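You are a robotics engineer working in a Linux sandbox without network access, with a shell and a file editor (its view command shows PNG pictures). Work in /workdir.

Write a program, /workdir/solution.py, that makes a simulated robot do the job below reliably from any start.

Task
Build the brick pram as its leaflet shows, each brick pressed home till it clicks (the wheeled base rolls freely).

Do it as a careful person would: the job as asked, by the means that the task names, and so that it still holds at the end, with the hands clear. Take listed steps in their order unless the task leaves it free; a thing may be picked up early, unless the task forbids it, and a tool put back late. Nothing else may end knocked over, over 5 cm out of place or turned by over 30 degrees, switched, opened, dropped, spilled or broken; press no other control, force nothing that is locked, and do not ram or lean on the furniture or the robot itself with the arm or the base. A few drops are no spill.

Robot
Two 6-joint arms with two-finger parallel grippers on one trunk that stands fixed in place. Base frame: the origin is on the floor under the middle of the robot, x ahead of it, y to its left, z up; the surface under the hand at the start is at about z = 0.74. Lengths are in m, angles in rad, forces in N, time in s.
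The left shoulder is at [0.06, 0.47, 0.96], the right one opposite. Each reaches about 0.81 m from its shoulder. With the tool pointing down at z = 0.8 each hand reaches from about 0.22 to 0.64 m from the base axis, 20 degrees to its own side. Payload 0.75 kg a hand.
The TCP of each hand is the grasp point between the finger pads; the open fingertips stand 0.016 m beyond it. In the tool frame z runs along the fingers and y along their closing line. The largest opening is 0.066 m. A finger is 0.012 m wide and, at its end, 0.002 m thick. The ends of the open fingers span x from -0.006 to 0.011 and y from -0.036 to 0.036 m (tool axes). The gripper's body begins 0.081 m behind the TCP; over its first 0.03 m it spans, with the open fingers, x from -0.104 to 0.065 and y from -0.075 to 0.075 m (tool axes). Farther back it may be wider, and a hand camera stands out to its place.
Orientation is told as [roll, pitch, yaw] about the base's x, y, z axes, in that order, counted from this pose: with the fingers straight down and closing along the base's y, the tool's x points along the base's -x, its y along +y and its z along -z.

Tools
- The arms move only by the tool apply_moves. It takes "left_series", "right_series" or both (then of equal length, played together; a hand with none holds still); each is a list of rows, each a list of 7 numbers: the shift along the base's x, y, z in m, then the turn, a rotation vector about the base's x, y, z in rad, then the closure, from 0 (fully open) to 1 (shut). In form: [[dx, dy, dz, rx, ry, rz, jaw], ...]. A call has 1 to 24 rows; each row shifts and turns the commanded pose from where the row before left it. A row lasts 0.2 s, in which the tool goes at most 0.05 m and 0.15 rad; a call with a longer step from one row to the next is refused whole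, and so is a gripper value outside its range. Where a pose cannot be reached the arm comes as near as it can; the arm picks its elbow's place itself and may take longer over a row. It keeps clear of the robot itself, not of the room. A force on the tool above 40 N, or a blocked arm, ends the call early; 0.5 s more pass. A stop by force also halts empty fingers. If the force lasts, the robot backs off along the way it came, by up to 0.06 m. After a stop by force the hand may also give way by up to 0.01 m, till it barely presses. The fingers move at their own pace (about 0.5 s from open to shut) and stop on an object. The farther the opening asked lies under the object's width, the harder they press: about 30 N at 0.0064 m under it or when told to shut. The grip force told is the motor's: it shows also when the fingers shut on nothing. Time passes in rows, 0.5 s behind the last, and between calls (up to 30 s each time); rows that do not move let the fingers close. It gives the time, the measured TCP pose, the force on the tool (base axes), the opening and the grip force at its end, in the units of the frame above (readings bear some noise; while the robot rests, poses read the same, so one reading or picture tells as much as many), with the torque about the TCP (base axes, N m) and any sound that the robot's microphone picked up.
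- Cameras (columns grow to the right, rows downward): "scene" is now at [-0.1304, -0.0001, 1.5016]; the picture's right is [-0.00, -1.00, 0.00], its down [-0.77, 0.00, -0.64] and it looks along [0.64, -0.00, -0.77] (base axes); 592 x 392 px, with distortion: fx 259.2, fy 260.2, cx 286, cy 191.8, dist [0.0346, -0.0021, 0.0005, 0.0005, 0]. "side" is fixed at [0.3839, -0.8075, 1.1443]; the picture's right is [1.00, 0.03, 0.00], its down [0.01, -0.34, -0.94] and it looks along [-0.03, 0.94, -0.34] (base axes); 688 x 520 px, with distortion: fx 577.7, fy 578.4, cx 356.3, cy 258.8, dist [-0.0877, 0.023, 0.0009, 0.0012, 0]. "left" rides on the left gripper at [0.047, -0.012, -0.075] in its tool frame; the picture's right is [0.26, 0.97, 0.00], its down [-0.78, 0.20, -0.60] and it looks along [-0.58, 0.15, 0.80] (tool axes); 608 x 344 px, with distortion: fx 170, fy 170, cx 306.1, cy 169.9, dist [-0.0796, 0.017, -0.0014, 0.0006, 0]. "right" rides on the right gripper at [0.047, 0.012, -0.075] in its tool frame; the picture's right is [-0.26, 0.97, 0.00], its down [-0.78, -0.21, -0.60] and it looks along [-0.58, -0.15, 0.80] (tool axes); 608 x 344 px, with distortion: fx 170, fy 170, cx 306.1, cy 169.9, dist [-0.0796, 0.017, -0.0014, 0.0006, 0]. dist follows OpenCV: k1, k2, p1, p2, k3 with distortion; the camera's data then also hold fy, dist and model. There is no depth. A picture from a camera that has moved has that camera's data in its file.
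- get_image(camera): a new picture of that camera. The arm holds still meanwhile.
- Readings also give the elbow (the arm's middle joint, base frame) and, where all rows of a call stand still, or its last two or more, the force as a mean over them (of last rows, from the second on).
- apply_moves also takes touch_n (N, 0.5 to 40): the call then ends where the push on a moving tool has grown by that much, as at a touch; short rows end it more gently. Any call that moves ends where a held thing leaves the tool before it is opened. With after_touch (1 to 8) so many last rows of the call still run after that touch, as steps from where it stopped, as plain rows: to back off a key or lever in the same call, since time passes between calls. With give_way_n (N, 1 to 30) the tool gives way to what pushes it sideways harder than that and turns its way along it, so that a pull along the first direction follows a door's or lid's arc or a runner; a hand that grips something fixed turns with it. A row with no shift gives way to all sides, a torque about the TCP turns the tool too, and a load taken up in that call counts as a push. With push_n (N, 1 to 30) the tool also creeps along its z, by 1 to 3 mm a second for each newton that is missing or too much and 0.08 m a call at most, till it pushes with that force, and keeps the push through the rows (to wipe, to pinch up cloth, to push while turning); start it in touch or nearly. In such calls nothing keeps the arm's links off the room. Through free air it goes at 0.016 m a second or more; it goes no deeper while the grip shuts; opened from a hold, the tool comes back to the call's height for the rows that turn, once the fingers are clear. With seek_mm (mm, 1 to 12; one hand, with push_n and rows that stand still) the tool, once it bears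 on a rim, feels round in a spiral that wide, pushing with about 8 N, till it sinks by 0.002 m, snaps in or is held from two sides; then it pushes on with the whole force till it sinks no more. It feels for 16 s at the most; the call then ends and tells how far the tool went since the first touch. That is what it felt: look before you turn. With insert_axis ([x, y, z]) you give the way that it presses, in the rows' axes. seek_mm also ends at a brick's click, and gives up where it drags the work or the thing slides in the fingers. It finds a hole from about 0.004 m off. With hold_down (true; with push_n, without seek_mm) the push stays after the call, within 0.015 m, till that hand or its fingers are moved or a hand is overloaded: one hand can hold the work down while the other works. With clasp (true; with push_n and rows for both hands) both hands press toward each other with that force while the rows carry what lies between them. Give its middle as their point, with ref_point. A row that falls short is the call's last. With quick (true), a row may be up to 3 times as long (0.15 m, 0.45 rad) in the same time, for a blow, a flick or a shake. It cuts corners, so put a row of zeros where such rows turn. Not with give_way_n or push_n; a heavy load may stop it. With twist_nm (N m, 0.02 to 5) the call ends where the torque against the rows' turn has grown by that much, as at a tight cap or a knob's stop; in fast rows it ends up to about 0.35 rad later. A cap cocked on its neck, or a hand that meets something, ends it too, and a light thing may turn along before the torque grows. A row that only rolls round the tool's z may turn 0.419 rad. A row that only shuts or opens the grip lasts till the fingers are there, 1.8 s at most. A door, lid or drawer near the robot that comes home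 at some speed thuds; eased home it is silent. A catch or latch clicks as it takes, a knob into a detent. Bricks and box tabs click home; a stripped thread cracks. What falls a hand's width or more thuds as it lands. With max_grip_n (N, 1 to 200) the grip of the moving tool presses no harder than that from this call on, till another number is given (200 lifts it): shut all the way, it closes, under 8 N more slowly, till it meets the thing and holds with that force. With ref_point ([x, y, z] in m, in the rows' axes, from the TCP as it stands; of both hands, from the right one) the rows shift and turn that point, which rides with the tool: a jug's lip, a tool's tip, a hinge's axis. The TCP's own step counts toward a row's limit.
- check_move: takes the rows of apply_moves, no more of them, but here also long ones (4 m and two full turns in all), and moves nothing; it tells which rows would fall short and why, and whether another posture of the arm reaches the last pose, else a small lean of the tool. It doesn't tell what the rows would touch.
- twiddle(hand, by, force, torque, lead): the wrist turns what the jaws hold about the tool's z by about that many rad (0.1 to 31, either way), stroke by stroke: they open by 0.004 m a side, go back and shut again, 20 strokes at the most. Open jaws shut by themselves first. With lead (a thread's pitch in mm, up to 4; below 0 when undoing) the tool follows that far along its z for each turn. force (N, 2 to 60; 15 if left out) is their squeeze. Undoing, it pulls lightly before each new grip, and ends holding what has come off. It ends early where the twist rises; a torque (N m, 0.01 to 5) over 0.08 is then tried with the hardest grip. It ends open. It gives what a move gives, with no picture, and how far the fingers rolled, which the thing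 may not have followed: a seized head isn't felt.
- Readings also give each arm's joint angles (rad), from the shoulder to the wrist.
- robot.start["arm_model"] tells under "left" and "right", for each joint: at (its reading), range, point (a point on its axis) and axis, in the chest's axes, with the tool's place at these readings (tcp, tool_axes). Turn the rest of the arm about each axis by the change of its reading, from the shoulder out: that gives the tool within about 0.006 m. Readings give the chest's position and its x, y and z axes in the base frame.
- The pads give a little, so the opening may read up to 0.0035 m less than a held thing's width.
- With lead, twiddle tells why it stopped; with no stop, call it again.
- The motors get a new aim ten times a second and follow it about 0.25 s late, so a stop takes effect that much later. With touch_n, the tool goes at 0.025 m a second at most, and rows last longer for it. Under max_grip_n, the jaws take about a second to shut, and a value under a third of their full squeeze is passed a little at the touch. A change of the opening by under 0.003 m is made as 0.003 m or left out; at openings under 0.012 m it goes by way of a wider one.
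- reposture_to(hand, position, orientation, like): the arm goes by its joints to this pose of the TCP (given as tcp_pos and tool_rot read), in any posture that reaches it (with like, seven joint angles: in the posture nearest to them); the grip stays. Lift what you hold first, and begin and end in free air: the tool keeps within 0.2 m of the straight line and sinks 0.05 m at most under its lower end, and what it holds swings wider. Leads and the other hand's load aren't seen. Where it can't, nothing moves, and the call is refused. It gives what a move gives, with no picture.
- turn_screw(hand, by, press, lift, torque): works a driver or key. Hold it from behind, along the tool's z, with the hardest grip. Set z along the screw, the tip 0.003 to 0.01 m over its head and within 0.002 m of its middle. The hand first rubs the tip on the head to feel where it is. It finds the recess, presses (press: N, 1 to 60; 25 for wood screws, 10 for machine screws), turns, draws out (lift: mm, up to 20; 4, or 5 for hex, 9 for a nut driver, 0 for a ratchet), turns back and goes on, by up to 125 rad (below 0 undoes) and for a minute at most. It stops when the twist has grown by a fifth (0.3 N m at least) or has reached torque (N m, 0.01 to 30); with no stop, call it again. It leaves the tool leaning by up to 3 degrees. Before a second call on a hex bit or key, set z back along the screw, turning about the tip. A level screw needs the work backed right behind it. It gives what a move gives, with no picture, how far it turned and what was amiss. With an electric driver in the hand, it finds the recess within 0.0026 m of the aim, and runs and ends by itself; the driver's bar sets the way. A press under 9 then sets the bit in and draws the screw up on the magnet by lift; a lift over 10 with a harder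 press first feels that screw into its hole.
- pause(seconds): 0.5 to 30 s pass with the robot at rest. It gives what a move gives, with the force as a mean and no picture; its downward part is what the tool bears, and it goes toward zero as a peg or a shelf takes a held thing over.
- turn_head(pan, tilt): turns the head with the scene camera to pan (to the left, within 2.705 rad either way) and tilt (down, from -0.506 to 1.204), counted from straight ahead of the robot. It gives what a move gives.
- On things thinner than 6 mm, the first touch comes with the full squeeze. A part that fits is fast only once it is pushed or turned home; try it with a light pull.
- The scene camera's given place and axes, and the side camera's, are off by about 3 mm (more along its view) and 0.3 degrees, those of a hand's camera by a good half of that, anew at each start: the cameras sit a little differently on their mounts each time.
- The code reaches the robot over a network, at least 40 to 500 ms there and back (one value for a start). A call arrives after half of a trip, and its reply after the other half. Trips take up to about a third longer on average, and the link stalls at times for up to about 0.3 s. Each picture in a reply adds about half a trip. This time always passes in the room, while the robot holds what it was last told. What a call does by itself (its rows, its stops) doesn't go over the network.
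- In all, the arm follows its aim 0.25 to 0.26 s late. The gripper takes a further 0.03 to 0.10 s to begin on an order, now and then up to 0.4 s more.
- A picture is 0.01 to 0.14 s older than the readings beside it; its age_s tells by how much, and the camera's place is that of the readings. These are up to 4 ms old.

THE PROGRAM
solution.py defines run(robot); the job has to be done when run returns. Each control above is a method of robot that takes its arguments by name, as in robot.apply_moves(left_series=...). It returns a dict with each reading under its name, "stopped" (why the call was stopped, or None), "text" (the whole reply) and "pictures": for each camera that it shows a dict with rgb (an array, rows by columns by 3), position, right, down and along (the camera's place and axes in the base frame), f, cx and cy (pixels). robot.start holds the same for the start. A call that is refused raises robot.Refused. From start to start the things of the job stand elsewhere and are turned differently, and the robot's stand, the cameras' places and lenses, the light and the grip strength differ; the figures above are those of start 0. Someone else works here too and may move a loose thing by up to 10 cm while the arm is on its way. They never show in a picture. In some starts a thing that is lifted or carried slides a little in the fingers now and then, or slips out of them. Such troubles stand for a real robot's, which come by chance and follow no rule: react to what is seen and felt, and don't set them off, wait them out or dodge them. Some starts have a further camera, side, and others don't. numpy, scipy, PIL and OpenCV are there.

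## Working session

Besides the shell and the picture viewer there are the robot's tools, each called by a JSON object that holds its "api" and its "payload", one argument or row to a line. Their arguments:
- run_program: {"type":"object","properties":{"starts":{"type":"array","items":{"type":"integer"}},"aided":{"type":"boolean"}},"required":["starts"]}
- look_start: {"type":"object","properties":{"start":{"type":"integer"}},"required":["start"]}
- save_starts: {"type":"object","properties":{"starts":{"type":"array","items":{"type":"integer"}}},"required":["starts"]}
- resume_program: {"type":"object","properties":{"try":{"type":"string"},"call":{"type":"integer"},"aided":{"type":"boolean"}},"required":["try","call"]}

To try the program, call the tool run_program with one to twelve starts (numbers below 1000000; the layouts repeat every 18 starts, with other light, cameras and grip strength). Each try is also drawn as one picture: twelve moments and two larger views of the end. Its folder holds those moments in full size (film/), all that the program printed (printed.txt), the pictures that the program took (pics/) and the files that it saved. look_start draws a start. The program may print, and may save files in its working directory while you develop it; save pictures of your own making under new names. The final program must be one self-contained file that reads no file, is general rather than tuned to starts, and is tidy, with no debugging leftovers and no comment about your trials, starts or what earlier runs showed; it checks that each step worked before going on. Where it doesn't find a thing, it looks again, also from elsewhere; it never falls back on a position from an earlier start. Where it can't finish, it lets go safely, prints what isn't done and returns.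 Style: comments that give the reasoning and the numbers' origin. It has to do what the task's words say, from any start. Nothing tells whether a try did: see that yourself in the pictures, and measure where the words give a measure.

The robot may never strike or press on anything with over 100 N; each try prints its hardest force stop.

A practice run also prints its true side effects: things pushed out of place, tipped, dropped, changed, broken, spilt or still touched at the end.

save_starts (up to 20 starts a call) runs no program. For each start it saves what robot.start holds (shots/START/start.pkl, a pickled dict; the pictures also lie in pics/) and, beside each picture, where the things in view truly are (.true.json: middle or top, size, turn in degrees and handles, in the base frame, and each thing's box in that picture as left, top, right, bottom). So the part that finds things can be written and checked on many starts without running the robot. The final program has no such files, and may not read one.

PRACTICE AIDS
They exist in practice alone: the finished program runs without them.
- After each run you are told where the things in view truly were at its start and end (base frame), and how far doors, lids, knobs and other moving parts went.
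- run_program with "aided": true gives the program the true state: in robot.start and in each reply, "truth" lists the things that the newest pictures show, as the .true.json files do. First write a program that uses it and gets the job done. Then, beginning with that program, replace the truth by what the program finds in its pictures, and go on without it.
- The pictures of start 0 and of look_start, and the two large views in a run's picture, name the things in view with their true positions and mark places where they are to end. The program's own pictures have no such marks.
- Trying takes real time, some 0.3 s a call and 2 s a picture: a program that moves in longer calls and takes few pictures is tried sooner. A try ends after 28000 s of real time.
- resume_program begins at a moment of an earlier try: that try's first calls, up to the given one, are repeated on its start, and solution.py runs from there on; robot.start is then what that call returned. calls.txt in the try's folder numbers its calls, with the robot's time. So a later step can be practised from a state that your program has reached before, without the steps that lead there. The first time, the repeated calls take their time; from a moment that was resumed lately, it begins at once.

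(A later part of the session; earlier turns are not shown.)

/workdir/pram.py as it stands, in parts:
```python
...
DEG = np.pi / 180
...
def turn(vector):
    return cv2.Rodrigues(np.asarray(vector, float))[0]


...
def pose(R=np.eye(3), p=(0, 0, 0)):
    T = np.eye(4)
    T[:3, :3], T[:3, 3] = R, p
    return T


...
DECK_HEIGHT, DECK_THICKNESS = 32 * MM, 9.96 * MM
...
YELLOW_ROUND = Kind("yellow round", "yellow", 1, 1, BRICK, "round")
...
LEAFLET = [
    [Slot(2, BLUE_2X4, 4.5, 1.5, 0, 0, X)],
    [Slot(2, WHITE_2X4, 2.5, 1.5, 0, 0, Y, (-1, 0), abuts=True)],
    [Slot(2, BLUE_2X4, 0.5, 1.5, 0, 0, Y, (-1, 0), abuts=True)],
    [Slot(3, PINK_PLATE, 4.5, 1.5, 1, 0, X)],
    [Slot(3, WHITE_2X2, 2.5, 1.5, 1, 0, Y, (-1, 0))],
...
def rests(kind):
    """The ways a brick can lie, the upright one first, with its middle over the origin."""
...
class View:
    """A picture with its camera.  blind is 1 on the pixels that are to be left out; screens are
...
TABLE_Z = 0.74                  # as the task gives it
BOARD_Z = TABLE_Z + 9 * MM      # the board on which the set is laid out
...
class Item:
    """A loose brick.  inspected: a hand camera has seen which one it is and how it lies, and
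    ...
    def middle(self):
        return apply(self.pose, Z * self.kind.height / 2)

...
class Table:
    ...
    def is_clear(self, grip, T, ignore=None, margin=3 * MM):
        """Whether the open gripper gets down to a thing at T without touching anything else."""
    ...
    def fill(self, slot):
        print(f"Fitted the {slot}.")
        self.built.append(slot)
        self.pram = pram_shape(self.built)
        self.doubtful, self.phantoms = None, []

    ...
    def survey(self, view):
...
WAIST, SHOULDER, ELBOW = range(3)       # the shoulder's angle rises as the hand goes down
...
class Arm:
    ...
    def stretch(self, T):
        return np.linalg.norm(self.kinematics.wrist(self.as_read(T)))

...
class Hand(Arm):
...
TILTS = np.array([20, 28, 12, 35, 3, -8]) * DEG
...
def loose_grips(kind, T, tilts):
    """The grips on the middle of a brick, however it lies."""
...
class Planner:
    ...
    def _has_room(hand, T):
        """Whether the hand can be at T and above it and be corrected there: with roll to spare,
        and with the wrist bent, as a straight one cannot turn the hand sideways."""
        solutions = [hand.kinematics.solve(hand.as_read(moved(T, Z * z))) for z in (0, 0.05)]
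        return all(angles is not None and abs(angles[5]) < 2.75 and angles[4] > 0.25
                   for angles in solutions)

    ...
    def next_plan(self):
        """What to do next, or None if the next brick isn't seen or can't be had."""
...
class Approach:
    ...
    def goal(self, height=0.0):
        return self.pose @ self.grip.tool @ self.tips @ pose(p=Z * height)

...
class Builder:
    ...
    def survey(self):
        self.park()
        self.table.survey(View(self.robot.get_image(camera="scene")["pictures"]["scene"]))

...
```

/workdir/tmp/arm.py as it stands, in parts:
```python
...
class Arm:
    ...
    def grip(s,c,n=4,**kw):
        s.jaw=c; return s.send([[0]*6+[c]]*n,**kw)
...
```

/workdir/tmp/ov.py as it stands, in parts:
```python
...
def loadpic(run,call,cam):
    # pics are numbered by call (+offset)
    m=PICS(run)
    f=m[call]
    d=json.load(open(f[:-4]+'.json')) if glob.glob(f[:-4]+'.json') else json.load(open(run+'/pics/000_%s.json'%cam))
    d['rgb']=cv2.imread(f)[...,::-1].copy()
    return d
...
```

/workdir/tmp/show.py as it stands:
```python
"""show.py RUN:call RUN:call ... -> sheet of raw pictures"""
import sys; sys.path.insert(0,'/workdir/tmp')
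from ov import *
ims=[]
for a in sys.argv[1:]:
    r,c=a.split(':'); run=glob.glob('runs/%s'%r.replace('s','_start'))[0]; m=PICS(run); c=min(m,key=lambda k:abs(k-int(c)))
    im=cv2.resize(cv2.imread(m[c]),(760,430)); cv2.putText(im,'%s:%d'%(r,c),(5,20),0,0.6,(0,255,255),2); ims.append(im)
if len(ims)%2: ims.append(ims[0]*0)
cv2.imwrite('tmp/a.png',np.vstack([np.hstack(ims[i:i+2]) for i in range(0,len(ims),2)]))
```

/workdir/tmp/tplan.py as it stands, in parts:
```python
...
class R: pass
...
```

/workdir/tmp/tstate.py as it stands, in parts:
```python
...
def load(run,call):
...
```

View /workdir/tmp/a.png

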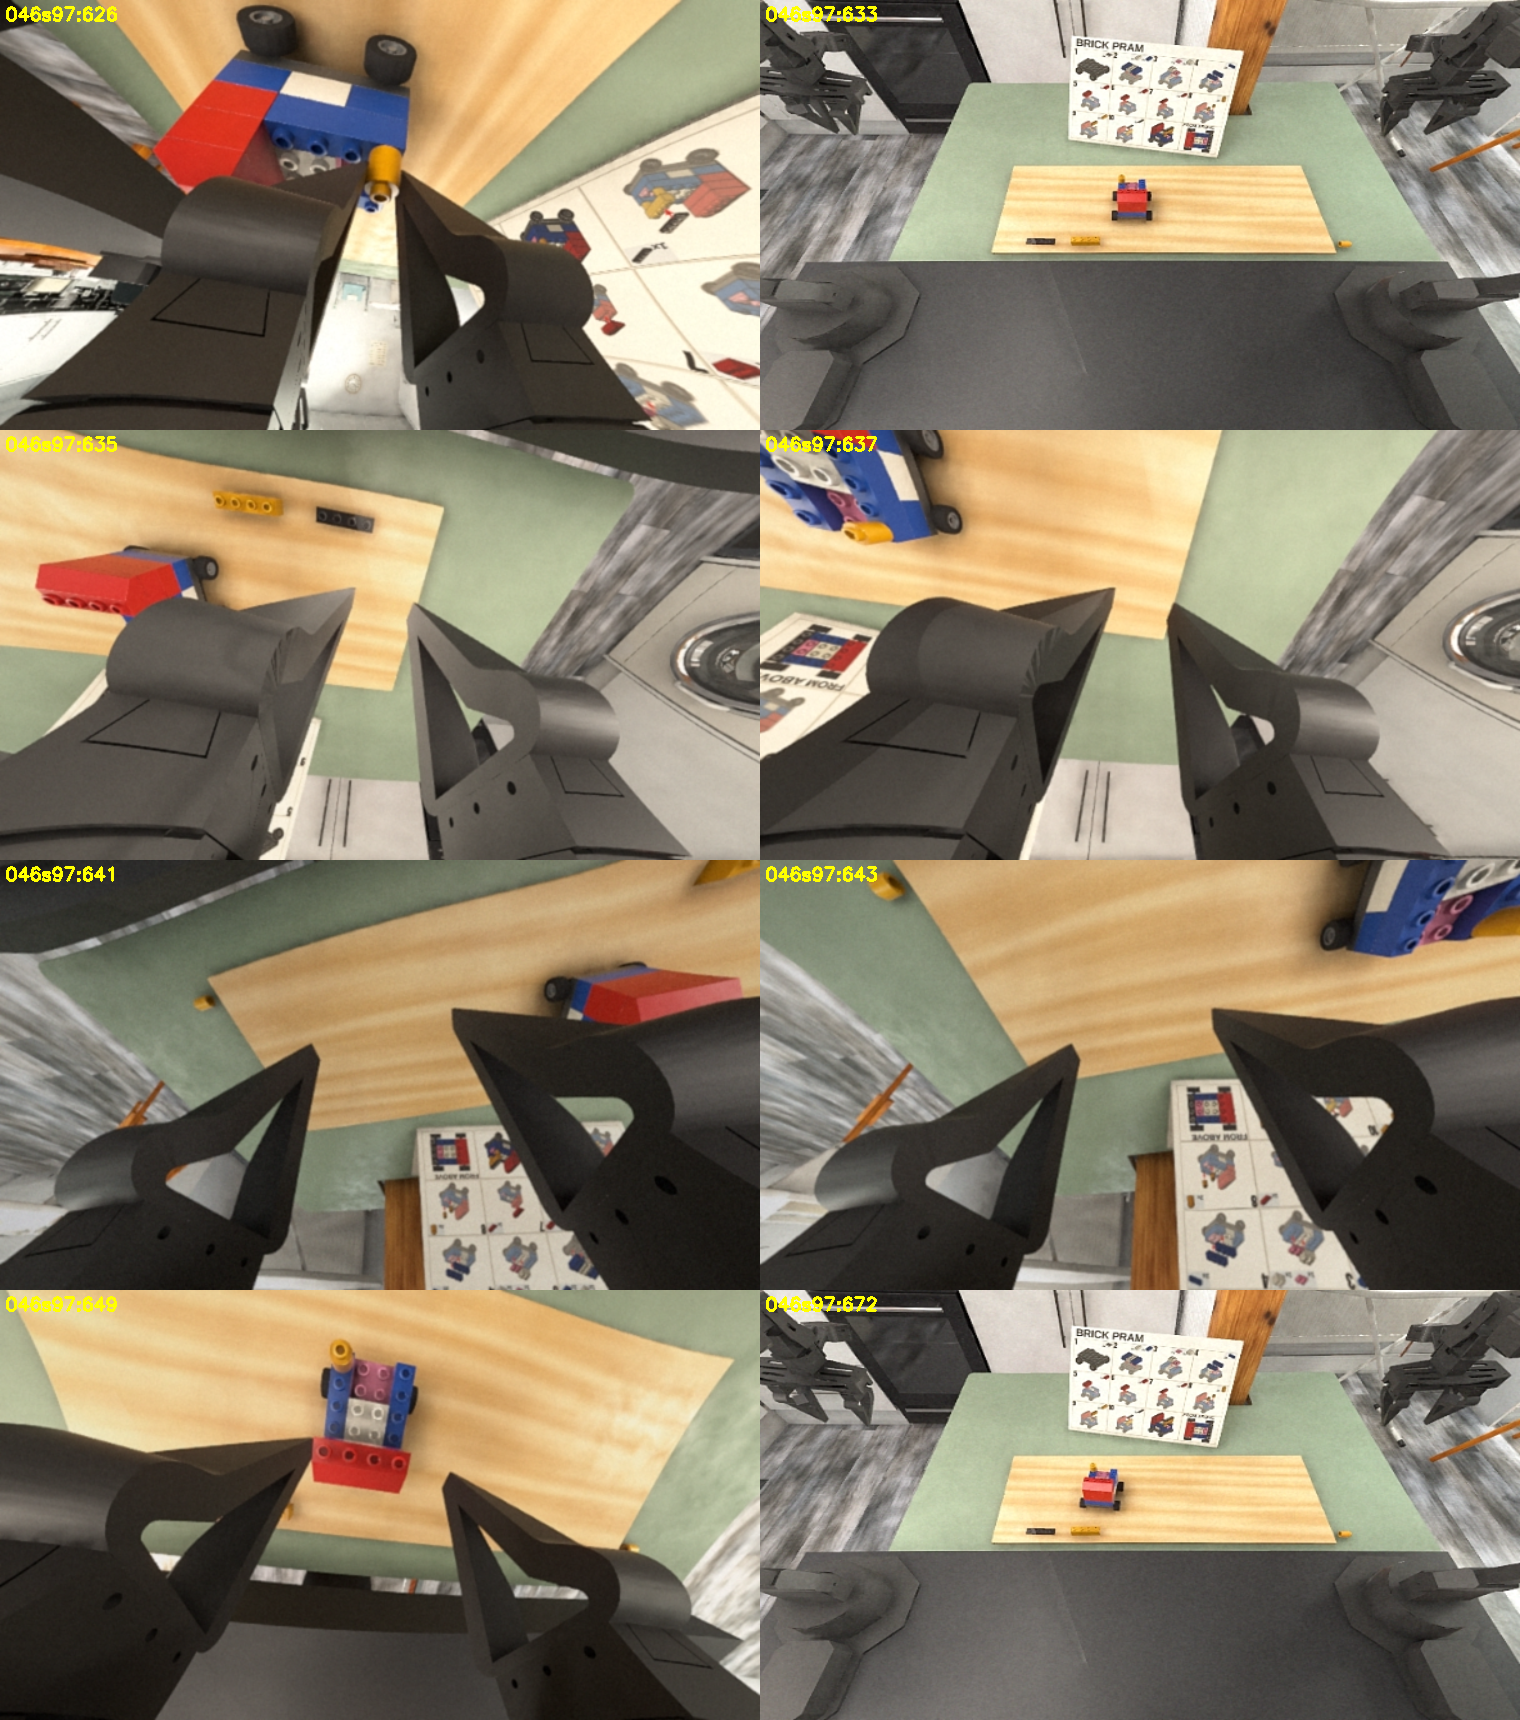

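```bash
cd /workdir; cat tmp/tplan.py; cat tmp/tly.py; cat src/e_arm.py
```

```text
import sys; sys.path.insert(0,'/workdir/tmp')
from tsurvey import *
class R: pass
import pram; pram.print=lambda *a:None
def true_item(x):
    k=NAME[x['name']]; yaw=x['yaw']-(0 if 'slope' in x['name'] else 90)
    if x['tilt']>45: T=pose(turn(Z*yaw*DEG),(*x['centre'][:2],x['foot_top_z'][0]+.001))@rests(k)[1]
    else: T=pose(turn(Z*yaw*DEG),(*x['centre'][:2],x['foot_top_z'][0]))
    return Item(k,T)
def d(plan,start):
    g=plan.grip; T=plan.goal@g.tool
    return '%s%+d%s(%d,%d)'%(plan.hand.side[0].upper(),round(g.tilt/DEG),'xyXY'[np.argmax(np.r_[T[:2,0],-T[:2,0]])].swapcase(),plan.hand.stretch(start@g.tool)*1e3,plan.hand.stretch(T)*1e3)
if __name__=='__main__':
  for s in map(int,sys.argv[1:]) if sys.argv[1:] else range(18):
    st=pickle.load(open(f'shots/{s}/start.pkl','rb')); v=View(st['pictures']['scene']); truth=json.load(open(f'shots/{s}/pics/000_scene.true.json'))['things']
    allt={}
    for cam in('scene','left','right','side'):
        try:
            for x in json.load(open(f'shots/{s}/pics/000_{cam}.true.json'))['things']: allt[(x['name'],tuple(x['centre']))]=x
        except FileNotFoundError: pass
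    truth=list(allt.values())
    t=Table(); t.survey(v); r=R(); r.start=st; H=[Hand(r,h) for h in('left','right')]; P=Planner(t,H)
    t.items=[true_item(x) for x in truth if x['name'] in NAME]; b=[x for x in truth if 'base' in x['name']][0]; t.pram_pose=pose(p=(*b['centre'][:2],BOARD_Z+DECK_HEIGHT))
    out=[]; t0=time.time()
    for it in range(40):
        if not t.missing(): break
        p=P.next_plan()
        if not p: out.append('STUCK'); break
        if p.item is t.pram: out.append('pram->%.2f,%.2f '%tuple(p.goal[:2,3])+d(p,t.pram_pose)); t.pram_pose=p.goal
        elif p.slot: out.append(d(p,p.item.pose) if p.slot.step in (2,6) and p.slot.closing[0] or p.slot.kind==PINK_PLATE else '.'); t.doubtful=p.slot; rv=P.review(t.pram_pose); out.append(d(rv,t.pram_pose) if rv and p.slot.kind==BLACK_PLATE else '' if rv else 'NOREVIEW'); t.fill(p.slot); t.items.remove(p.item)
        else: out.append('MOVE '+p.item.kind.name+d(p,p.item.pose)+' up %.2f'%p.goal[2,2]); p.item.pose=p.goal if p.goal[2,2]<0.9 or p.goal[2,2]>0.999 else pose(p=(*p.goal[:2,3],BOARD_Z))
    print(s,'%.0fs'%(time.time()-t0),' '.join(out))
import sys,time; sys.path.insert(0,'/workdir/tmp')
from tstate import *
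import pram; pram.print=lambda *a:None; from builtins import print
np.set_printoptions(precision=2,suppress=True)
t,H,P=load('runs/045_start76',1235)
t.doubtful=None
for x,y,yaw in ((0.526,-0.12,35),(0.526,-0.12,125),(0.5,0.1,0),(0.46,0.0,90),(0.33,-0.12,10),(0.55,-0.3,60),(0.31,0.36,150)):
    it=Item(YELLOW_1X4,pose(turn(Z*(yaw-90)*DEG),(x,y,BOARD_Z))@rests(YELLOW_1X4)[1],True); t.items=[it]+[i for i in t.items if i.kind!=YELLOW_1X4]; o=[]; t0=time.time()
    for k in range(4):
        p=P.next_plan()
        if not p: o.append('STUCK'); break
        if p.item is t.pram: o.append('pram'); t.pram_pose=p.goal; continue
        if p.slot: o.append('fit'); break
        o.append('%s %s w%d ->%s up%.1f'%(p.hand.side[0],round(p.grip.tilt/DEG),p.grip.width*1e3,p.goal[:2,3],p.goal[2,2])); it.pose=p.goal if p.goal[2,2]<0.9 else pose(turn(Z*np.arctan2(p.goal[1,1],p.goal[0,1])-Z*np.pi/2),(*p.goal[:2,3],BOARD_Z))
    print(x,y,yaw,o,'%.0fs'%(time.time()-t0),flush=True)
# ---------------------------------------------------------------------------------------------
# The arms.  Each joint is a spring with friction: it stays put while its aim is within a band
# round it, and trails the aim by the band's edge when it moves.  So the program thinks in joint
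# angles, adds the edge for each joint's direction, and moves as few joints as it can.  Even so
# each move ends half a millimetre off, by chance, and fine steps have to be repeated.
# ---------------------------------------------------------------------------------------------

JOINTS = [0, 1, 3, 4, 5, 6]     # the readings list a third joint, which these arms don't have
WAIST, SHOULDER, ELBOW = range(3)       # the shoulder's angle rises as the hand goes down
# Measured on the arms, for waist, shoulder, elbow, forearm, wrist and roll: aim less angle while
# the angle rises and while it falls, what each metre of reach adds to that at the shoulder, the
# scatter of a small step, and the stiffness in N m / rad.
TRAIL = np.array([[3.1, 10, 0.5, 3.1, 4.8, 4.0], [-3.0, -14, -14.3, -3.0, -4.3, -3.1]]) * 1e-3
SAG = np.outer([-27.9, -65.5], np.eye(6)[SHOULDER]) * 1e-3
SCATTER = np.array([1, 2.2, 3, 2, 2.3, 2.2]) * 1e-3
STIFFNESS = np.array([250, 255, 250, 110, 110, 110])
WRIST_TO_TCP = 0.2
JOINT_SETS = np.array(list(itertools.product((False, True), repeat=6))[1:])


class Kinematics:
    def __init__(self, start, side):
        model, chest = start["arm_model"][side], np.array(start["chest position"])
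        self.zero, self.limits, self.points, axes = (
            np.array(model[key])[JOINTS] for key in ("at", "range", "point", "axis"))
        self.points += chest
        self.axes = axes / np.linalg.norm(axes, axis=1)[:, None]
        u, _, v = np.linalg.svd(np.array(model["tool_axes"]).T)
        self.tool = pose(u @ v, model["tcp"] + chest)

    def forward(self, angles):
        """The tool's pose and its Jacobian."""
        T, axes, points = np.eye(4), [], []
        for axis, point, angle in zip(self.axes, self.points, angles - self.zero):
            axes.append(T[:3, :3] @ axis)
            points.append(apply(T, point))
            R = turn(axis * angle)
            T = T @ pose(R, point - R @ point)
        T = T @ self.tool
        return T, np.vstack([np.cross(axes, T[:3, 3] - points).T, np.transpose(axes)])

    def wrist(self, T):
        """From the shoulder to the wrist, with the tool at T."""
        return T[:3, 3] - WRIST_TO_TCP * T[:3, 2] - self.points[SHOULDER]

    def solve(self, T, near=None):
        """The joint angles for the tool at T, or None."""
        if near is None:
            (x, y, _), (x0, y0, _) = self.wrist(T), self.wrist(self.tool)
            waist = self.zero[0] + self.axes[0, 2] * (np.arctan2(y, x) - np.arctan2(y0, x0))
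            near = np.array([waist, 0.2, 1.3, 0, 1.3, 0])   # elbow up, hand down
            here, jacobian = self.forward(near)
            near[5] = rotvec(T[:3, :3] @ here[:3, :3].T) @ jacobian[3:, 5]
        angles = near.copy()
        for _ in range(40):
            here, jacobian = self.forward(angles)
            miss = np.r_[T[:3, 3] - here[:3, 3], rotvec(T[:3, :3] @ here[:3, :3].T)]
            if np.abs(miss).max() < 1e-6:
                angles[5] = (angles[5] + np.pi) % (2 * np.pi) - np.pi
                inside = (angles > self.limits[:, 0] + 0.06) & (angles < self.limits[:, 1] - 0.06)
                return angles if inside.all() else None
            step = np.linalg.solve(jacobian.T @ jacobian + 1e-6 * np.eye(6), jacobian.T @ miss)
            angles += step * min(1, 0.3 / np.abs(step).max())
        return None


class Arm:
    """An arm's motion.  Its poses are the survey's: the readings, corrected by lean and bias."""

    def __init__(self, robot, side):
        self.robot, self.side = robot, side
        self.kinematics = Kinematics(robot.start, side)
        self.lean, self.bias = np.eye(3), np.zeros(3)
        self.learnt = np.zeros((2, 6))      # what the bands' edges have turned out to differ by
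        self.closure, self.parked = 0.0, False
        self.clicks = self.pops = 0         # bricks heard going home and coming loose
        self.idle = [1.0]                   # the shoulder's effort in its last free descents
        self._take(robot.start)
        self.aim = self.angles.copy()

    def _take(self, reply):
        """The TCP's place is told finely and the angles coarsely, so both are merged."""
        def reading(name):
            return np.array(reply[f"{self.side}_{name}"])

        angles = reading("joint angles")[JOINTS]
        T, jacobian = self.kinematics.forward(angles)
        R = Rotation.from_euler("xyz", reading("tool_rot")).as_matrix() @ TOOL_DOWN
        miss = np.r_[reading("tcp_pos") - T[:3, 3], rotvec(R @ T[:3, :3].T)]
        weighted = jacobian.T * spread(15, 1) ** 2
        self.angles = angles + np.linalg.solve(weighted @ jacobian + np.eye(6), weighted @ miss)
        self.read_pose, self.jacobian = self.kinematics.forward(self.angles)
        self.width, self.force = float(reading("width")), np.linalg.norm(reading("ft_force"))
        # The shoulder motor's torque, as a force at the tool.  It is free of the other joints'
        # friction, which spoils the force that is told.
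        self.effort = np.r_[reading("ft_force"), reading("moment")] @ self.jacobian[:, SHOULDER] \
            / self.jacobian[2, SHOULDER]

    def call(self, name, **arguments):
        try:
            reply = getattr(self.robot, name)(**arguments)
        except self.robot.Refused as refusal:
            raise Setback(f"the robot refused: {refusal}") from None
        self.clicks += "click" in str(reply.get("heard"))
        self.pops += "pop" in str(reply.get("heard"))
        return reply

    @property
    def tool(self):
        return pose(self.lean @ self.read_pose[:3, :3], self.read_pose[:3, 3] + self.bias)

    def as_read(self, T):
        return pose(self.lean.T @ T[:3, :3], T[:3, 3] - self.bias)

    def stretch(self, T):
        return np.linalg.norm(self.kinematics.wrist(self.as_read(T)))

    def solve(self, T, near=None):
        angles = self.kinematics.solve(self.as_read(T), near)
        if angles is None:
            raise Setback(f"the {self.side} arm does not reach there")
        return angles

    def band(self, angles):
        """The bands' edges.  The reach is that of the gripper's middle, 0.1 m behind the TCP."""
        T, jacobian = self.kinematics.forward(angles)
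        motion = jacobian[:3, SHOULDER] - 0.1 * np.cross(jacobian[3:, SHOULDER], T[:3, 2])
        return TRAIL - SAG * motion[2]

    def send(self, aims, pace=0.04, rest=0):
        """Takes the commanded pose through the joint aims, by pace a row at most.  Gives why the
        robot stopped it, or None."""
        rows, T = [], self.kinematics.forward(self.aim)[0]
        for aim in aims:
            goal = self.kinematics.forward(aim)[0]
            shift, rotation = goal[:3, 3] - T[:3, 3], rotvec(goal[:3, :3] @ T[:3, :3].T)
            count = int(max(np.linalg.norm(shift) / pace, np.linalg.norm(rotation) / 0.14)) + 1
            rows += [[*(np.r_[shift, rotation] / count).tolist(), self.closure]] * count
            T = goal
        rows += [[0] * 6 + [self.closure]] * rest
        self.aim, self.parked = aims[-1].copy(), False
        for first in range(0, len(rows), 24):
            reply = self.call("apply_moves", **{f"{self.side}_series": rows[first:first + 24]})
            self._take(reply)
            if reply["stopped"]:
                self.aim = self.angles.copy()   # a stop puts the command where the tool is
                return reply["stopped"]
            if "out of reach" in reply["text"]:
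                self.aim = self.slack_aim()     # the command was cut short, somewhere near here
                raise Setback(f"the {self.side} arm could not follow")
        return None

    def move(self, aims, pace):
        stopped = self.send(aims, pace)
        if stopped:
            raise Setback(f"the {self.side} arm was stopped: {stopped}")

    def follow(self, path, pace=0.04):
        """Takes the joints through the angles of the path.  One that need not move gets its aim
        in the middle of its band, where it does not creep."""
        aims, angles = [], self.angles
        for goal in path:
            edges = self.band(goal) + self.learnt
            aims.append(goal + np.select([goal > angles, goal < angles], edges, edges.mean(0)))
            angles, descent = goal, (goal - angles)[SHOULDER]
        self.move(aims, pace)
        if descent > 0.008:
            self.idle = self.idle[-2:] + [self.effort]

    def step(self, change):
        """A small step of the joints.  A share of what it falls short by goes into the bands'
        edges, both the one that was used and the other, as friction and sag differ from start to
        start and from posture to posture."""
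        goal = self.angles + change
        self.follow([goal], pace=0.012)
        shares = np.array([[0.2, 0.1], [0.1, 0.2]])[:, (change < 0).astype(int)] * (change != 0)
        self.learnt += shares * np.clip(goal - self.angles, -0.008, 0.008)
        self.learnt = np.clip(self.learnt, -0.012, 0.012)

    def urge(self, joint, amount):
        """Moves one joint's aim on, slowly, whether or not the joint can follow."""
        self.move([self.aim + amount * np.eye(6)[joint]], pace=0.001)

    def travel(self, *goals, pace=0.04):
        """Goes straight from goal to goal.  The hand turns on the way as the joints would turn
        it, so the roll never runs into its stop."""
        path, angles = [], self.angles
        for goal in goals:
            end = self.solve(goal)
            here, there = (self.kinematics.forward(a)[0][:3, 3] for a in (angles, end))
            count = int(max(np.linalg.norm(there - here) / 0.04,
                            np.abs(end - angles).max() / 0.25)) + 1
            for t in np.arange(1, count) / count:
                between = angles + t * (end - angles)
                T = pose(self.kinematics.forward(between)[0][:3, :3], here + t * (there - here))
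                straight = self.kinematics.solve(T, between)
                path.append(between if straight is None else straight)
            path.append(end)
            angles = end
        self.follow(path, pace)

    def rise(self, height):
        """Goes straight up, or as nearly so as the arm's length allows."""
        inward = -unit(self.kinematics.wrist(self.read_pose) * (1, 1, 0))
        for share in (0, 0.1, 0.3, 0.6):
            goal = moved(self.tool, (Z + share * inward) * height)
            if self.stretch(goal) < 0.597:
                break
        self.travel(goal, pace=0.02)

    def open_to(self, opening):
        self.closure = float(np.clip(1 - opening / FULL_OPENING, 0, 1))
        self.send([self.aim], rest=3)

    def edges(self):
        return self.band(self.angles) + self.learnt

    def bear(self, load, floor=0.0):
        """Urges the shoulder down till its motor feels a touch, 2.5 N being three times its
        noise, and then on to that load.  A load is reckoned from the shoulder's spring; light
        ones truly press about twice as hard.  The touch also shows where the band's edge is.  It
        gives up where the TCP reads lower than floor."""
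        per_load = -self.jacobian[2, SHOULDER] / STIFFNESS[SHOULDER]
        for _ in range(14):
            height = self.read_pose[2, 3]
            if height < floor:
                return
            self.urge(SHOULDER, 0.002)
            felt = self.effort - np.median(self.idle)
            if felt > 2.5 and height - self.read_pose[2, 3] < 0.4 * MM:
                borne = felt / 3
                self.learnt[0, SHOULDER] += (self.aim - self.angles - self.edges()[0])[SHOULDER] \
                    - borne * per_load
                if load > borne + 0.3:
                    self.urge(SHOULDER, (load - borne) * per_load)
                return

    def slack_aim(self, shoulder_edge=None):
        """The aim that leaves the joints at ease, with the shoulder's at an edge of its band if
        it is about to move."""
        aim = self.angles + self.edges().mean(0)
        if shoulder_edge is not None:
            aim[SHOULDER] = (self.angles + self.edges()[shoulder_edge])[SHOULDER]
        return aim

    def push(self, start, force, pace=0.003):
        """Presses down along the line through the read pose start.  Each joint's aim is moved by
        just what the force bends it, so that the tool does not wander sideways."""
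        miss = np.r_[(start[:3, 3] - self.read_pose[:3, 3]) * (1, 1, 0),
                     rotvec(start[:3, :3] @ self.read_pose[:3, :3].T)]
        aim = self.slack_aim(0) + np.linalg.solve(self.jacobian, miss) \
            - self.jacobian[2] * force / STIFFNESS
        return self.send([aim], pace, rest=3)       # a click is heard only during a call

    def ease(self):
        """Stops pressing, without moving or pulling."""
        self.send([self.slack_aim()], pace=0.012)

    def park(self):
        """Straight ahead of its shoulder and high up, the arm hides nothing from the scene
        camera.  reposture_to also sets the command outright, so small errors don't add up."""
        goal = pose(TOOL_DOWN, self.kinematics.points[SHOULDER] + (0.3, 0, 0.1))
        angles = self.kinematics.solve(goal)
        if self.tool[2, 3] < CLEAR_Z:
            self.rise(CLEAR_Z - self.tool[2, 3])
        self.travel(pose(self.lean @ goal[:3, :3], goal[:3, 3] + self.bias))
        self._take(self.call("reposture_to", hand=self.side, position=goal[:3, 3].tolist(),
                             orientation=[0, 0, 0], like=np.insert(angles, 2, 0).tolist()))
        self.aim, self.parked, self.learnt = angles, True, self.learnt / 2
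```

```bash
cd /workdir; cat src/f_hand.py; cat build.sh mkdev.sh; ls shots
```

```text
# ---------------------------------------------------------------------------------------------
# A hand with its camera
# ---------------------------------------------------------------------------------------------

# The left camera's place and axes (right, down, along) in the tool's frame, as the task gives
# them; the right one is its mirror image.
LEFT_MOUNT = pose(np.array([[0.2559, -0.7756, -0.5770], [0.9667, 0.2052, 0.1529],
                            [-0.0002, -0.5969, 0.8023]]), (0.0471, -0.0125, -0.076))
RIGHT_MOUNT = np.diag([1, -1, 1, 1]) @ LEFT_MOUNT @ np.diag([-1, 1, 1, 1])


class Hand(Arm):
    def __init__(self, robot, side):
        super().__init__(robot, side)
        self.nominal_mount = self.mount = LEFT_MOUNT if side == "left" else RIGHT_MOUNT
        self.mount_errors = []
        self.board_colour = None
        self.held = None        # the pose of the thing in the fingers, in the tool's frame
        self.docked = False     # that thing is on the pram's studs and may cling to them

    def look(self):
        view = View(self.call("get_image", camera=self.side)["pictures"][self.side])
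        if self.width > 0.064 and self.held is None and len(self.mount_errors) < 7:
            self._calibrate(view)
        view.pose = self.tool @ self.mount
        for side in (-1, 1):
            wedge = np.vstack([finger_section(self.width, side, h) for h in (0, 62 * MM)])
            for corners in (wedge, finger_knuckle(self.width, side)):
                fill_hull(view.blind, view.project(self.tool, corners), 1)
        view.blind = grown(view.blind, 3)
        colour = view.board_colour()
        self.board_colour = self.board_colour if colour is None else colour
        if self.board_colour is None:
            raise Setback(f"the {self.side} camera does not see the board")
        view.sort_colours(self.board_colour)
        return view

    def _calibrate(self, view):
        """The camera sits some millimetres off its given place.  The open fingertips show by how
        much; the median keeps out a picture with something dark behind them."""
        view.pose = self.nominal_mount
        tool = locate(view, finger_outline(self.width), np.eye(4), spread(2.6 * MM, 0.2 * DEG))
        self.mount_errors.append(offset(np.eye(4), tool))
        self.mount = inverse(nudged(np.eye(4), np.median(self.mount_errors, axis=0))) \
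            @ self.nominal_mount

    def register(self, seen, expected, level=True, axes=(1, 1, 1)):
        """Corrects the arm's readings by a thing that was seen elsewhere than expected, and
        gives the thing's pose after that.  The hand truly leans by up to 6 degrees, so a thing
        that is known to lie level tells where down is.  The readings' place is good to a
        centimetre or so; what is left over is the thing's own."""
        R = turn(np.cross(seen[:3, :3] @ expected[2, :3], Z) * level)
        if np.linalg.norm(rotvec(R @ self.lean)) > 11 * DEG:
            raise Setback("it does not lie level")
        tool = pose(R, seen[:3, 3] - R @ seen[:3, 3]) @ self.tool
        self.lean = R @ self.lean
        bias = tool[:3, 3] - self.read_pose[:3, 3]
        self.bias = np.clip(bias + (expected[:3, 3] - seen[:3, 3]) * axes, -0.025, 0.025)
        return pose(R @ seen[:3, :3], seen[:3, 3] + self.bias - bias)

    def response(self, goal, carried):
        """How the frame carried (given in the tool's) moves with each joint, in goal's axes."""
        arm = self.tool[:3, :3] @ carried[:3, 3]
        shift = self.jacobian[:3] + np.cross(self.jacobian[3:].T, arm).T
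        return np.vstack([goal[:3, :3].T @ shift, goal[:3, :3].T @ self.jacobian[3:]])

    def miss(self, goal, carried, drop=0.0):
        """By how much the frame carried would miss goal after sinking by drop.  Only the
        shoulder moves for that, which follows an arc; the arm's give at the touch takes back
        about half of the arc's way sideways."""
        miss, response = offset(goal, self.tool @ carried), self.response(goal, carried)
        if drop:
            arc = np.eye(6)
            arc[:2, 2] = -0.5 * response[:2, SHOULDER] / response[2, SHOULDER]
            miss, response = arc @ miss - np.r_[Z * drop, 0, 0, 0], arc @ response
        return miss, response

    def trim(self, miss, response, tolerance):
        """One step against the miss, with the set of joints that promises to leave least of it:
        each joint that moves adds its own scatter."""
        miss, response = miss / tolerance, response / tolerance[:, None]
        best, least = None, np.inf
        for joints in JOINT_SETS:
            change = np.zeros(6)
            change[joints] = -np.linalg.lstsq(response[:, joints], miss, rcond=None)[0]
            left = np.sum((miss + response @ change) ** 2) \
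                + 0.5 * np.sum((response * SCATTER)[:, joints] ** 2)
            if left < least:
                best, least = change, left
        self.step(best)

    def line_up(self, sight, drop, tolerance, pictures):
        """Trims till the miss is within the tolerance by the readings, and then checks by a new
        picture, with a third more for its noise.  sight(again) gives the goal and the frame
        carried, from a new picture if again."""
        for count in range(pictures + 1):
            goal, carried = sight(count > 0)
            if (np.abs(self.miss(goal, carried, drop)[0]) < 1.33 * tolerance).all():
                return True
            for _ in range(4 if count < pictures else 0):
                self.trim(*self.miss(goal, carried, drop), tolerance)
                if (np.abs(self.miss(goal, carried, drop)[0]) < tolerance).all():
                    break
        return False

    def sink(self, goal, carried, depth, swing=0.0):
        """Lowers the frame carried along goal's z with the shoulder alone.  The other joints are
        put at ease, so that they don't give way when it touches.  The waist turns by swing, most
        of it beforehand."""
        start, end = self.slack_aim(), self.slack_aim(0)
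        end[SHOULDER] -= depth / self.response(goal, carried)[2, SHOULDER]
        if swing:
            turned = (self.angles + self.edges()[int(swing < 0)])[WAIST]
            start[WAIST], end[WAIST] = turned + 0.7 * swing, turned + swing
        self.move([start, end] if swing else [end], pace=0.004)


cd /workdir; cat src/[a-z]_*.py | python -c "import sys; print(sys.stdin.read().rstrip())" > pram.py
# solution.py = pram.py + logging, self-contained
cd /workdir; sh build.sh
python3 - "$@" <<'P'
import re,sys
d=open('tmp/dev.py').read()
d=d[:d.index('def hover(')]
d=d.replace("sys.path.insert(0,'/workdir'); sys.path.insert(0,'/workdir/tmp')\n","").replace("import numpy as np, pram\nfrom pram import *\n","class _G:\n    def __getattr__(s,n): return globals()[n]\n    def __setattr__(s,n,v): globals()[n]=v\npram=_G()\n")
d=d.replace("def run(robot,","def devrun(robot,").replace("import tsurvey;","sys.path.insert(0,'/workdir/tmp'); import tsurvey;")
args=sys.argv[1] if len(sys.argv)>1 else "max_setbacks=12"
open('solution.py','w').write(open('pram.py').read()+"\n\n"+d+"\ndef run(robot): devrun(robot,%s)\n"%args)
P
0
1
10
11
12
13
14
15
16
17
2
3
4
5
6
7
8
9
```

```bash
cd /workdir; sh build.sh; cat tmp/tstate.py; python3 - <<'E'
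import json
for cam in ('scene','right','side'):
    try:
        for x in json.load(open(f'shots/7/pics/000_{cam}.true.json'))['things']:
            if 'round' in x['name'] or 'board' in x['name']: print(cam,x)
    except Exception as e: print(e)
E
sed -n 140,260p src/b_shapes.py; grep -n "get_image" runs/046_start97/calls.txt | awk '$1+0>500 && $1+0<570' | tr '\n' ' '; grep reposture runs/046_start97/calls.txt | tr '\n' ' '
```

```text
"""load(run,call) -> table,hands,planner as they were after that survey"""
import sys; sys.path.insert(0,'/workdir/tmp')
from tplan import *
from ov import loadpic
def load(run,call):
    S=pickle.load(open(f'{run}/state_{call}.pkl','rb')); s=int(run.split('start')[1])%18
    r=R(); r.start=pickle.load(open(f'shots/{s}/start.pkl','rb')); H=[Hand(r,h) for h in('left','right')]
    t=Table()
    for i,j in S['built']: t.fill(LEAFLET[i][j])
    for i,j in S['doubt']: t.doubtful=LEAFLET[i][j]
    t.pram_pose=S['pram_pose']
    for h,d in zip(H,S['hands']): h.__dict__.update(d)
    t.survey(View(loadpic(run,call,'scene')))
    return t,H,Planner(t,H)
scene {'name': 'yellow round brick', 'centre': [0.273, 0.27, 0.761], 'size': [0.016, 0.016, 0.023], 'yaw': -91.0, 'tilt': 0, 'foot_top_z': [0.749, 0.772], 'box': [150, 251, 158, 257]}
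scene {'name': 'yellow round brick', 'centre': [0.266, -0.486, 0.748], 'size': [0.016, 0.016, 0.023], 'yaw': 1.0, 'tilt': 90, 'foot_top_z': [0.739, 0.756], 'box': [355, 188, 362, 193]}
right {'name': 'yellow round brick', 'centre': [0.273, 0.27, 0.761], 'size': [0.016, 0.016, 0.023], 'yaw': -91.0, 'tilt': 0, 'foot_top_z': [0.749, 0.772]}
right {'name': 'yellow round brick', 'centre': [0.266, -0.486, 0.748], 'size': [0.016, 0.016, 0.023], 'yaw': 1.0, 'tilt': 90, 'foot_top_z': [0.739, 0.756], 'box': [173, 12, 190, 27]}
side {'name': 'yellow round brick', 'centre': [0.273, 0.27, 0.761], 'size': [0.016, 0.016, 0.023], 'yaw': -91.0, 'tilt': 0, 'foot_top_z': [0.749, 0.772], 'box': [380, 431, 397, 459]}
side {'name': 'yellow round brick', 'centre': [0.266, -0.486, 0.748], 'size': [0.016, 0.016, 0.023], 'yaw': 1.0, 'tilt': 90, 'foot_top_z': [0.739, 0.756], 'box': [494, 259, 503, 267]}

    def corners(self):
        return np.vstack([corners for _, corners in self.patches])

    def distance(self, points):
        """How far each point is outside the shape at least; below 0 inside."""
        gaps = [(points @ planes[:, :3].T + planes[:, 3]).max(1) for planes in self.prisms]
        if self.cylinders:
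            foot, axis, radius, length = self._cylinder_arrays()
            arm = points[:, None] - foot
            along = (arm * axis).sum(2)
            across = np.sqrt(np.maximum((arm * arm).sum(2) - along ** 2, 0))
            gaps.append(np.maximum(across - radius, np.maximum(-along, along - length)).min(1))
        return np.min(gaps, axis=0)

    def hides(self, eye, points, margin=0.0):
        """Which points the shape covers, grown by margin.  It counts as a hair smaller, to spare
        its own edges."""
        hair, start = 0.05 * MM - margin, 0.3 * MM
        ray = eye - points
        ray /= np.linalg.norm(ray, axis=1)[:, None]
        hidden = np.zeros(len(points), bool)
        for planes in self.prisms:
            slope = ray @ planes[:, :3].T + 1e-9
            t = -(points @ planes[:, :3].T + planes[:, 3] + hair) / slope
            enter = np.maximum(np.where(slope < 0, t, -1).max(1), start)
            hidden |= np.where(slope > 0, t, 1).min(1) > enter
        if self.cylinders:
            foot, axis, radius, length = self._cylinder_arrays()
            arm = points[:, None] - foot
            along, slope = (arm * axis).sum(2), ray @ axis.T + 1e-9
            a = 1 - slope ** 2 + 1e-8
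            b = np.einsum("nkj,nj->nk", arm, ray) - along * slope
            c = (arm * arm).sum(2) - along ** 2 - (radius - hair - 0.05 * MM) ** 2
            root = np.sqrt(np.maximum(b * b - a * c, 0))
            ends = np.sort([(hair - along) / slope, (length - hair - along) / slope], axis=0)
            enter = np.maximum(np.maximum((-b - root) / a, ends[0]), start)
            hidden |= (np.minimum((-b + root) / a, ends[1]) > enter).any(1)
        return hidden

    def edges(self, eye, spacing):
        """Points on the edges seen from eye: place, tangent, number of their stretch, sort."""
        pieces = []

        def add(points, tangents, sort, per_stretch):
            n = len(points)
            first = pieces[-1][2][-1] + 1 if pieces else 0
            stretch = first + np.arange(n) * max(1, round(n / per_stretch)) // n
            pieces.append((points, np.broadcast_to(tangents, (n, 3)), stretch, np.full(n, sort)))

        def add_line(a, b, sort):
            n = max(1, int(np.linalg.norm(b - a) / spacing) - 1)
            add(a + (b - a) * np.arange(1, n + 1)[:, None] / (n + 1), unit(b - a), sort, 6)

        def add_ring(middle, u, v, radius, sort, per_stretch):
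            n = max(10, int(2 * np.pi * radius / spacing))
            angles = (np.arange(n)[:, None] + 0.5) * 2 * np.pi / n
            cos, sin = np.cos(angles), np.sin(angles)
            add(middle + radius * (cos * u + sin * v), cos * v - sin * u, sort, per_stretch)

        for a, b in self.lines:
            add_line(a, b, LINE)
        for foot, axis, radius, length, is_stud in self.cylinders:
            sideways = eye - foot - axis * (axis @ (eye - foot))
            u, ratio = unit(sideways), radius / np.linalg.norm(sideways)
            v, top = np.cross(axis, u), foot + axis * length
            if is_stud:
                add_ring(top, u, v, radius, STUD_RIM, 99)
                add_ring(top, u, v, STUD_BORE, STUD_HOLE, 99)
                continue
            add_ring(foot, u, v, radius, CURVE, 4)
            add_ring(top, u, v, radius, CURVE, 4)
            for side in (-1, 1) if ratio < 1 else ():
                flank = radius * (u * ratio + side * v * np.sqrt(1 - ratio ** 2))
                add_line(foot + flank, top + flank, CURVE)
        points, tangents, stretches, sorts = map(np.concatenate, zip(*pieces))
        seen = ~self.hides(eye, points)
        return points[seen], tangents[seen], stretches[seen], sorts[seen]


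SHAPES = {slot.kind: Shape([(slot.kind, np.eye(4))]) for line in LEAFLET for slot in line}


def pram_shape(slots, *others):
    return Shape([(BASE, np.eye(4)), *((slot.kind, slot.pose) for slot in slots), *others])


def symmetries(kind):
    """The turns about its z after which a brick looks the same (a round one: some of them)."""
    count = {"slope": 1, "round": 12}.get(kind.form, 4 if kind.across == kind.along else 2)
    return [pose(turn(Z * 2 * np.pi * i / count)) for i in range(count)]


def rests(kind):
    """The ways a brick can lie, the upright one first, with its middle over the origin."""
    turns = [0 * X, -90 * Y, 180 * X]
    if kind.along > kind.across:
        turns += [90 * X, -90 * X] if kind.form == "slope" else [90 * X]
    poses = []
    for vector in turns:
        R = turn(vector * DEG)
        on_studs = STUD_HEIGHT if R[2, 2] < -0.5 else 0
        height = np.abs(R[2]) @ half_size(kind) + on_studs
        poses.append(pose(R, Z * height - R[:, 2] * kind.height / 2))
    return poses


# ---------------------------------------------------------------------------------------------
# The gripper, in the tool's frame.  The task gives the body's size; the fingers were measured
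# in the hand cameras' pictures at several openings.
# ---------------------------------------------------------------------------------------------

FULL_OPENING = 66 * MM
TIP = np.array([3.5, 0, 15.7]) * MM     # midway between the fingertips
TIP_HALF_WIDTH, TIP_THICKNESS = 4.8 * MM, 2.2 * MM
TOOL_DOWN = np.diag([-1.0, 1.0, -1.0])  # the tool's axes at roll = pitch = yaw = 0


def finger_section(opening, side, height):
    """The corners of a finger, which is a wedge, at a height over its tip: the camera's side
    inside and outside, then the far side inside and outside."""
502:502 690.9 s get_image 504:504 694.5 s get_image 506:506 696.9 s get_image 508:508 698.2 s get_image 510:510 699.9 s get_image 512:512 701.6 s get_image 515:515 705.0 s get_image 518:518 715.1 s get_image 520:520 717.4 s get_image 522:522 718.9 s get_image 524:524 720.3 s get_image 532:532 728.7 s get_image 534:534 731.4 s get_image 536:536 733.0 s get_image 538:538 736.1 s get_image 540:540 738.8 s get_image 542:542 741.5 s get_image 549:549 753.9 s get_image 551:551 758.1 s get_image 558:558 767.8 s get_image 561:561 774.8 s get_image 563:563 777.1 s get_image 566:566 781.1 s get_image 569:569 784.5 s get_image 3 5.6 s reposture_to 5 8.3 s reposture_to 37 54.6 s reposture_to 78 109.2 s reposture_to 125 175.5 s reposture_to 179 251.2 s reposture_to 208 298.6 s reposture_to 248 352.2 s reposture_to 296 417.4 s reposture_to 309 434.9 s reposture_to 354 495.6 s reposture_to 402 556.5 s reposture_to 460 633.9 s reposture_to 501 690.7 s reposture_to 548 753.7 s reposture_to 557 767.6 s reposture_to 632 853.8 s reposture_to 639 892.0 s reposture_to 645 930.5 s reposture_to 671 1001.1 s reposture_to 697 1069.9 s reposture_to 704 1108.1 s reposture_to 710 1146.4 s reposture_to 719 1193.0 s reposture_to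 766 1250.8 s reposture_to 793 1290.6 s reposture_to 820 1332.4 s reposture_to 887 1409.2 s reposture_to 916 1454.0 s reposture_to 928 1474.6 s reposture_to 940 1493.8 s reposture_to 950 1512.4 s reposture_to 962 1533.3 s reposture_to 972 1552.1 s reposture_to 984 1571.6 s reposture_to 994 1589.9 s reposture_to 1006 1610.5 s reposture_to 1018 1629.9 s reposture_to 1028 1648.3 s reposture_to 1041 1670.0 s reposture_to 1048 1678.6 s reposture_to 1061 1701.6 s reposture_to 1071 1719.7 s reposture_to 1083 1739.2 s reposture_to 1095 1759.9 s reposture_to 1105 1778.2 s reposture_to 1117 1797.5 s reposture_to 
```

```bash
cd /workdir; cat > tmp/t97.py <<'E'
import sys,time; sys.path.insert(0,'/workdir/tmp')
from tstate import *
import pram; pram.print=lambda *a:None; from builtins import print
np.set_printoptions(precision=3,suppress=True)
run='runs/046_start97'
r=R(); r.start=pickle.load(open('shots/7/start.pkl','rb')); H=[Hand(r,h) for h in('left','right')]
t=Table()
for line in LEAFLET[:9]:
    for s in line: t.fill(s)
t.fill(LEAFLET[9][1])
t.pram_pose=pose(p=(0.37,0.03,BOARD_Z+DECK_HEIGHT))
t.survey(View(loadpic(run,633,'scene')))
P=Planner(t,H)
print(t.board,t.pram_pose[:3,3]); print([(i.kind.name,i.pose[:3,3]) for i in t.items]); print([h.kinematics.points[SHOULDER] for h in H])
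others=[i for i in t.items if i.kind!=YELLOW_ROUND]; c=[i for i in t.items if i.kind==YELLOW_ROUND][0].middle()
if __name__=='__main__':
  for yaw in map(int,sys.argv[1:]):
    it=Item(YELLOW_ROUND,pose(turn(Z*yaw*DEG),(c[0],c[1],TABLE_Z))@rests(YELLOW_ROUND)[1],True); t.items=[it]+others; t0=time.time()
    g=[(round(g.tilt/DEG),t.is_clear(g,it.pose,it),round(H[1].stretch(it.pose@g.tool),3),P._has_room(H[1],it.pose@g.tool)) for g in loose_grips(it.kind,it.pose,np.r_[np.array([40,-40])*DEG,TILTS])]
    print(yaw,'stud dir',it.pose[:3,2],g)
    p=P.next_plan()
    print('  ->',p and (p.hand.side,p.item is t.pram,round(p.grip.tilt/DEG),p.goal[:3,3],p.goal[2,2]),'%.0fs'%(time.time()-t0),flush=True)
E
nproc; for y in 70 90 110 270; do python3 tmp/t97.py $y > tmp/o$y.txt 2>&1 & done; wait; cat tmp/o70.txt; tail -qn2 tmp/o90.txt tmp/o110.txt tmp/o270.txt; rm -f tmp/a.png; python3 tmp/show.py 046s97:551 046s97:549
```

```text
2
[[ 0.234  0.3  ]
 [ 0.235 -0.457]
 [ 0.53  -0.456]
 [ 0.528  0.301]] [ 0.37  -0.009  0.781]
[('yellow 1x4', array([0.264, 0.094, 0.749])), ('yellow round', array([ 0.26 , -0.479,  0.74 ])), ('black 1x4 plate', array([0.266, 0.194, 0.749]))]
[array([0.06, 0.47, 0.96]), array([ 0.06, -0.47,  0.96])]
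70 stud dir [-0.342 -0.94   0.   ] [(40, False, np.float64(0.212), True), (-40, True, np.float64(0.274), False), (20, False, np.float64(0.192), True), (28, False, np.float64(0.197), True), (12, False, np.float64(0.191), True), (35, False, np.float64(0.205), True), (3, False, np.float64(0.196), True), (-8, False, np.float64(0.209), True), (40, True, np.float64(0.279), True), (-40, False, np.float64(0.209), False), (20, False, np.float64(0.234), True), (28, True, np.float64(0.251), True), (12, False, np.float64(0.219), True), (35, True, np.float64(0.267), True), (3, False, np.float64(0.205), True), (-8, False, np.float64(0.194), True)]
  -> ('right', False, 28, array([ 0.362, -0.323,  0.757]), np.float64(6.123233995736766e-17)) 1s
90 stud dir [-0. -1.  0.] [(40, False, np.float64(0.253), True), (-40, False, np.float64(0.239), False), (20, False, np.float64(0.217), True), (28, False, np.float64(0.23), True), (12, False, np.float64(0.208), True), (35, False, np.float64(0.243), True), (3, False, np.float64(0.201), True), (-8, False, np.float64(0.2), True), (40, False, np.float64(0.243), True), (-40, False, np.float64(0.249), False), (20, False, np.float64(0.211), True), (28, False, np.float64(0.222), True), (12, False, np.float64(0.203), True), (35, False, np.float64(0.233), True), (3, False, np.float64(0.2), True), (-8, False, np.float64(0.203), True)]
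  -> None 74s
110 stud dir [ 0.342 -0.94   0.   ] [(40, True, np.float64(0.287), True), (-40, False, np.float64(0.198), False), (20, False, np.float64(0.24), True), (28, True, np.float64(0.258), True), (12, False, np.float64(0.222), True), (35, True, np.float64(0.275), True), (3, False, np.float64(0.206), True), (-8, False, np.float64(0.191), True), (40, False, np.float64(0.201), True), (-40, True, np.float64(0.282), False), (20, False, np.float64(0.185), True), (28, False, np.float64(0.188), True), (12, False, np.float64(0.187), True), (35, False, np.float64(0.194), True), (3, False, np.float64(0.195), True), (-8, False, np.float64(0.211), True)]
  -> ('right', False, 40, array([ 0.358, -0.331,  0.75 ]), np.float64(0.984807753012208)) 0s
270 stud dir [0. 1. 0.] [(40, False, np.float64(0.243), True), (-40, False, np.float64(0.249), False), (20, False, np.float64(0.211), True), (28, False, np.float64(0.222), True), (12, False, np.float64(0.203), True), (35, False, np.float64(0.233), True), (3, False, np.float64(0.2), True), (-8, False, np.float64(0.203), True), (40, False, np.float64(0.253), True), (-40, False, np.float64(0.239), False), (20, False, np.float64(0.217), True), (28, False, np.float64(0.23), True), (12, False, np.float64(0.208), True), (35, False, np.float64(0.243), True), (3, False, np.float64(0.201), True), (-8, False, np.float64(0.2), True)]
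  -> None 75s
```

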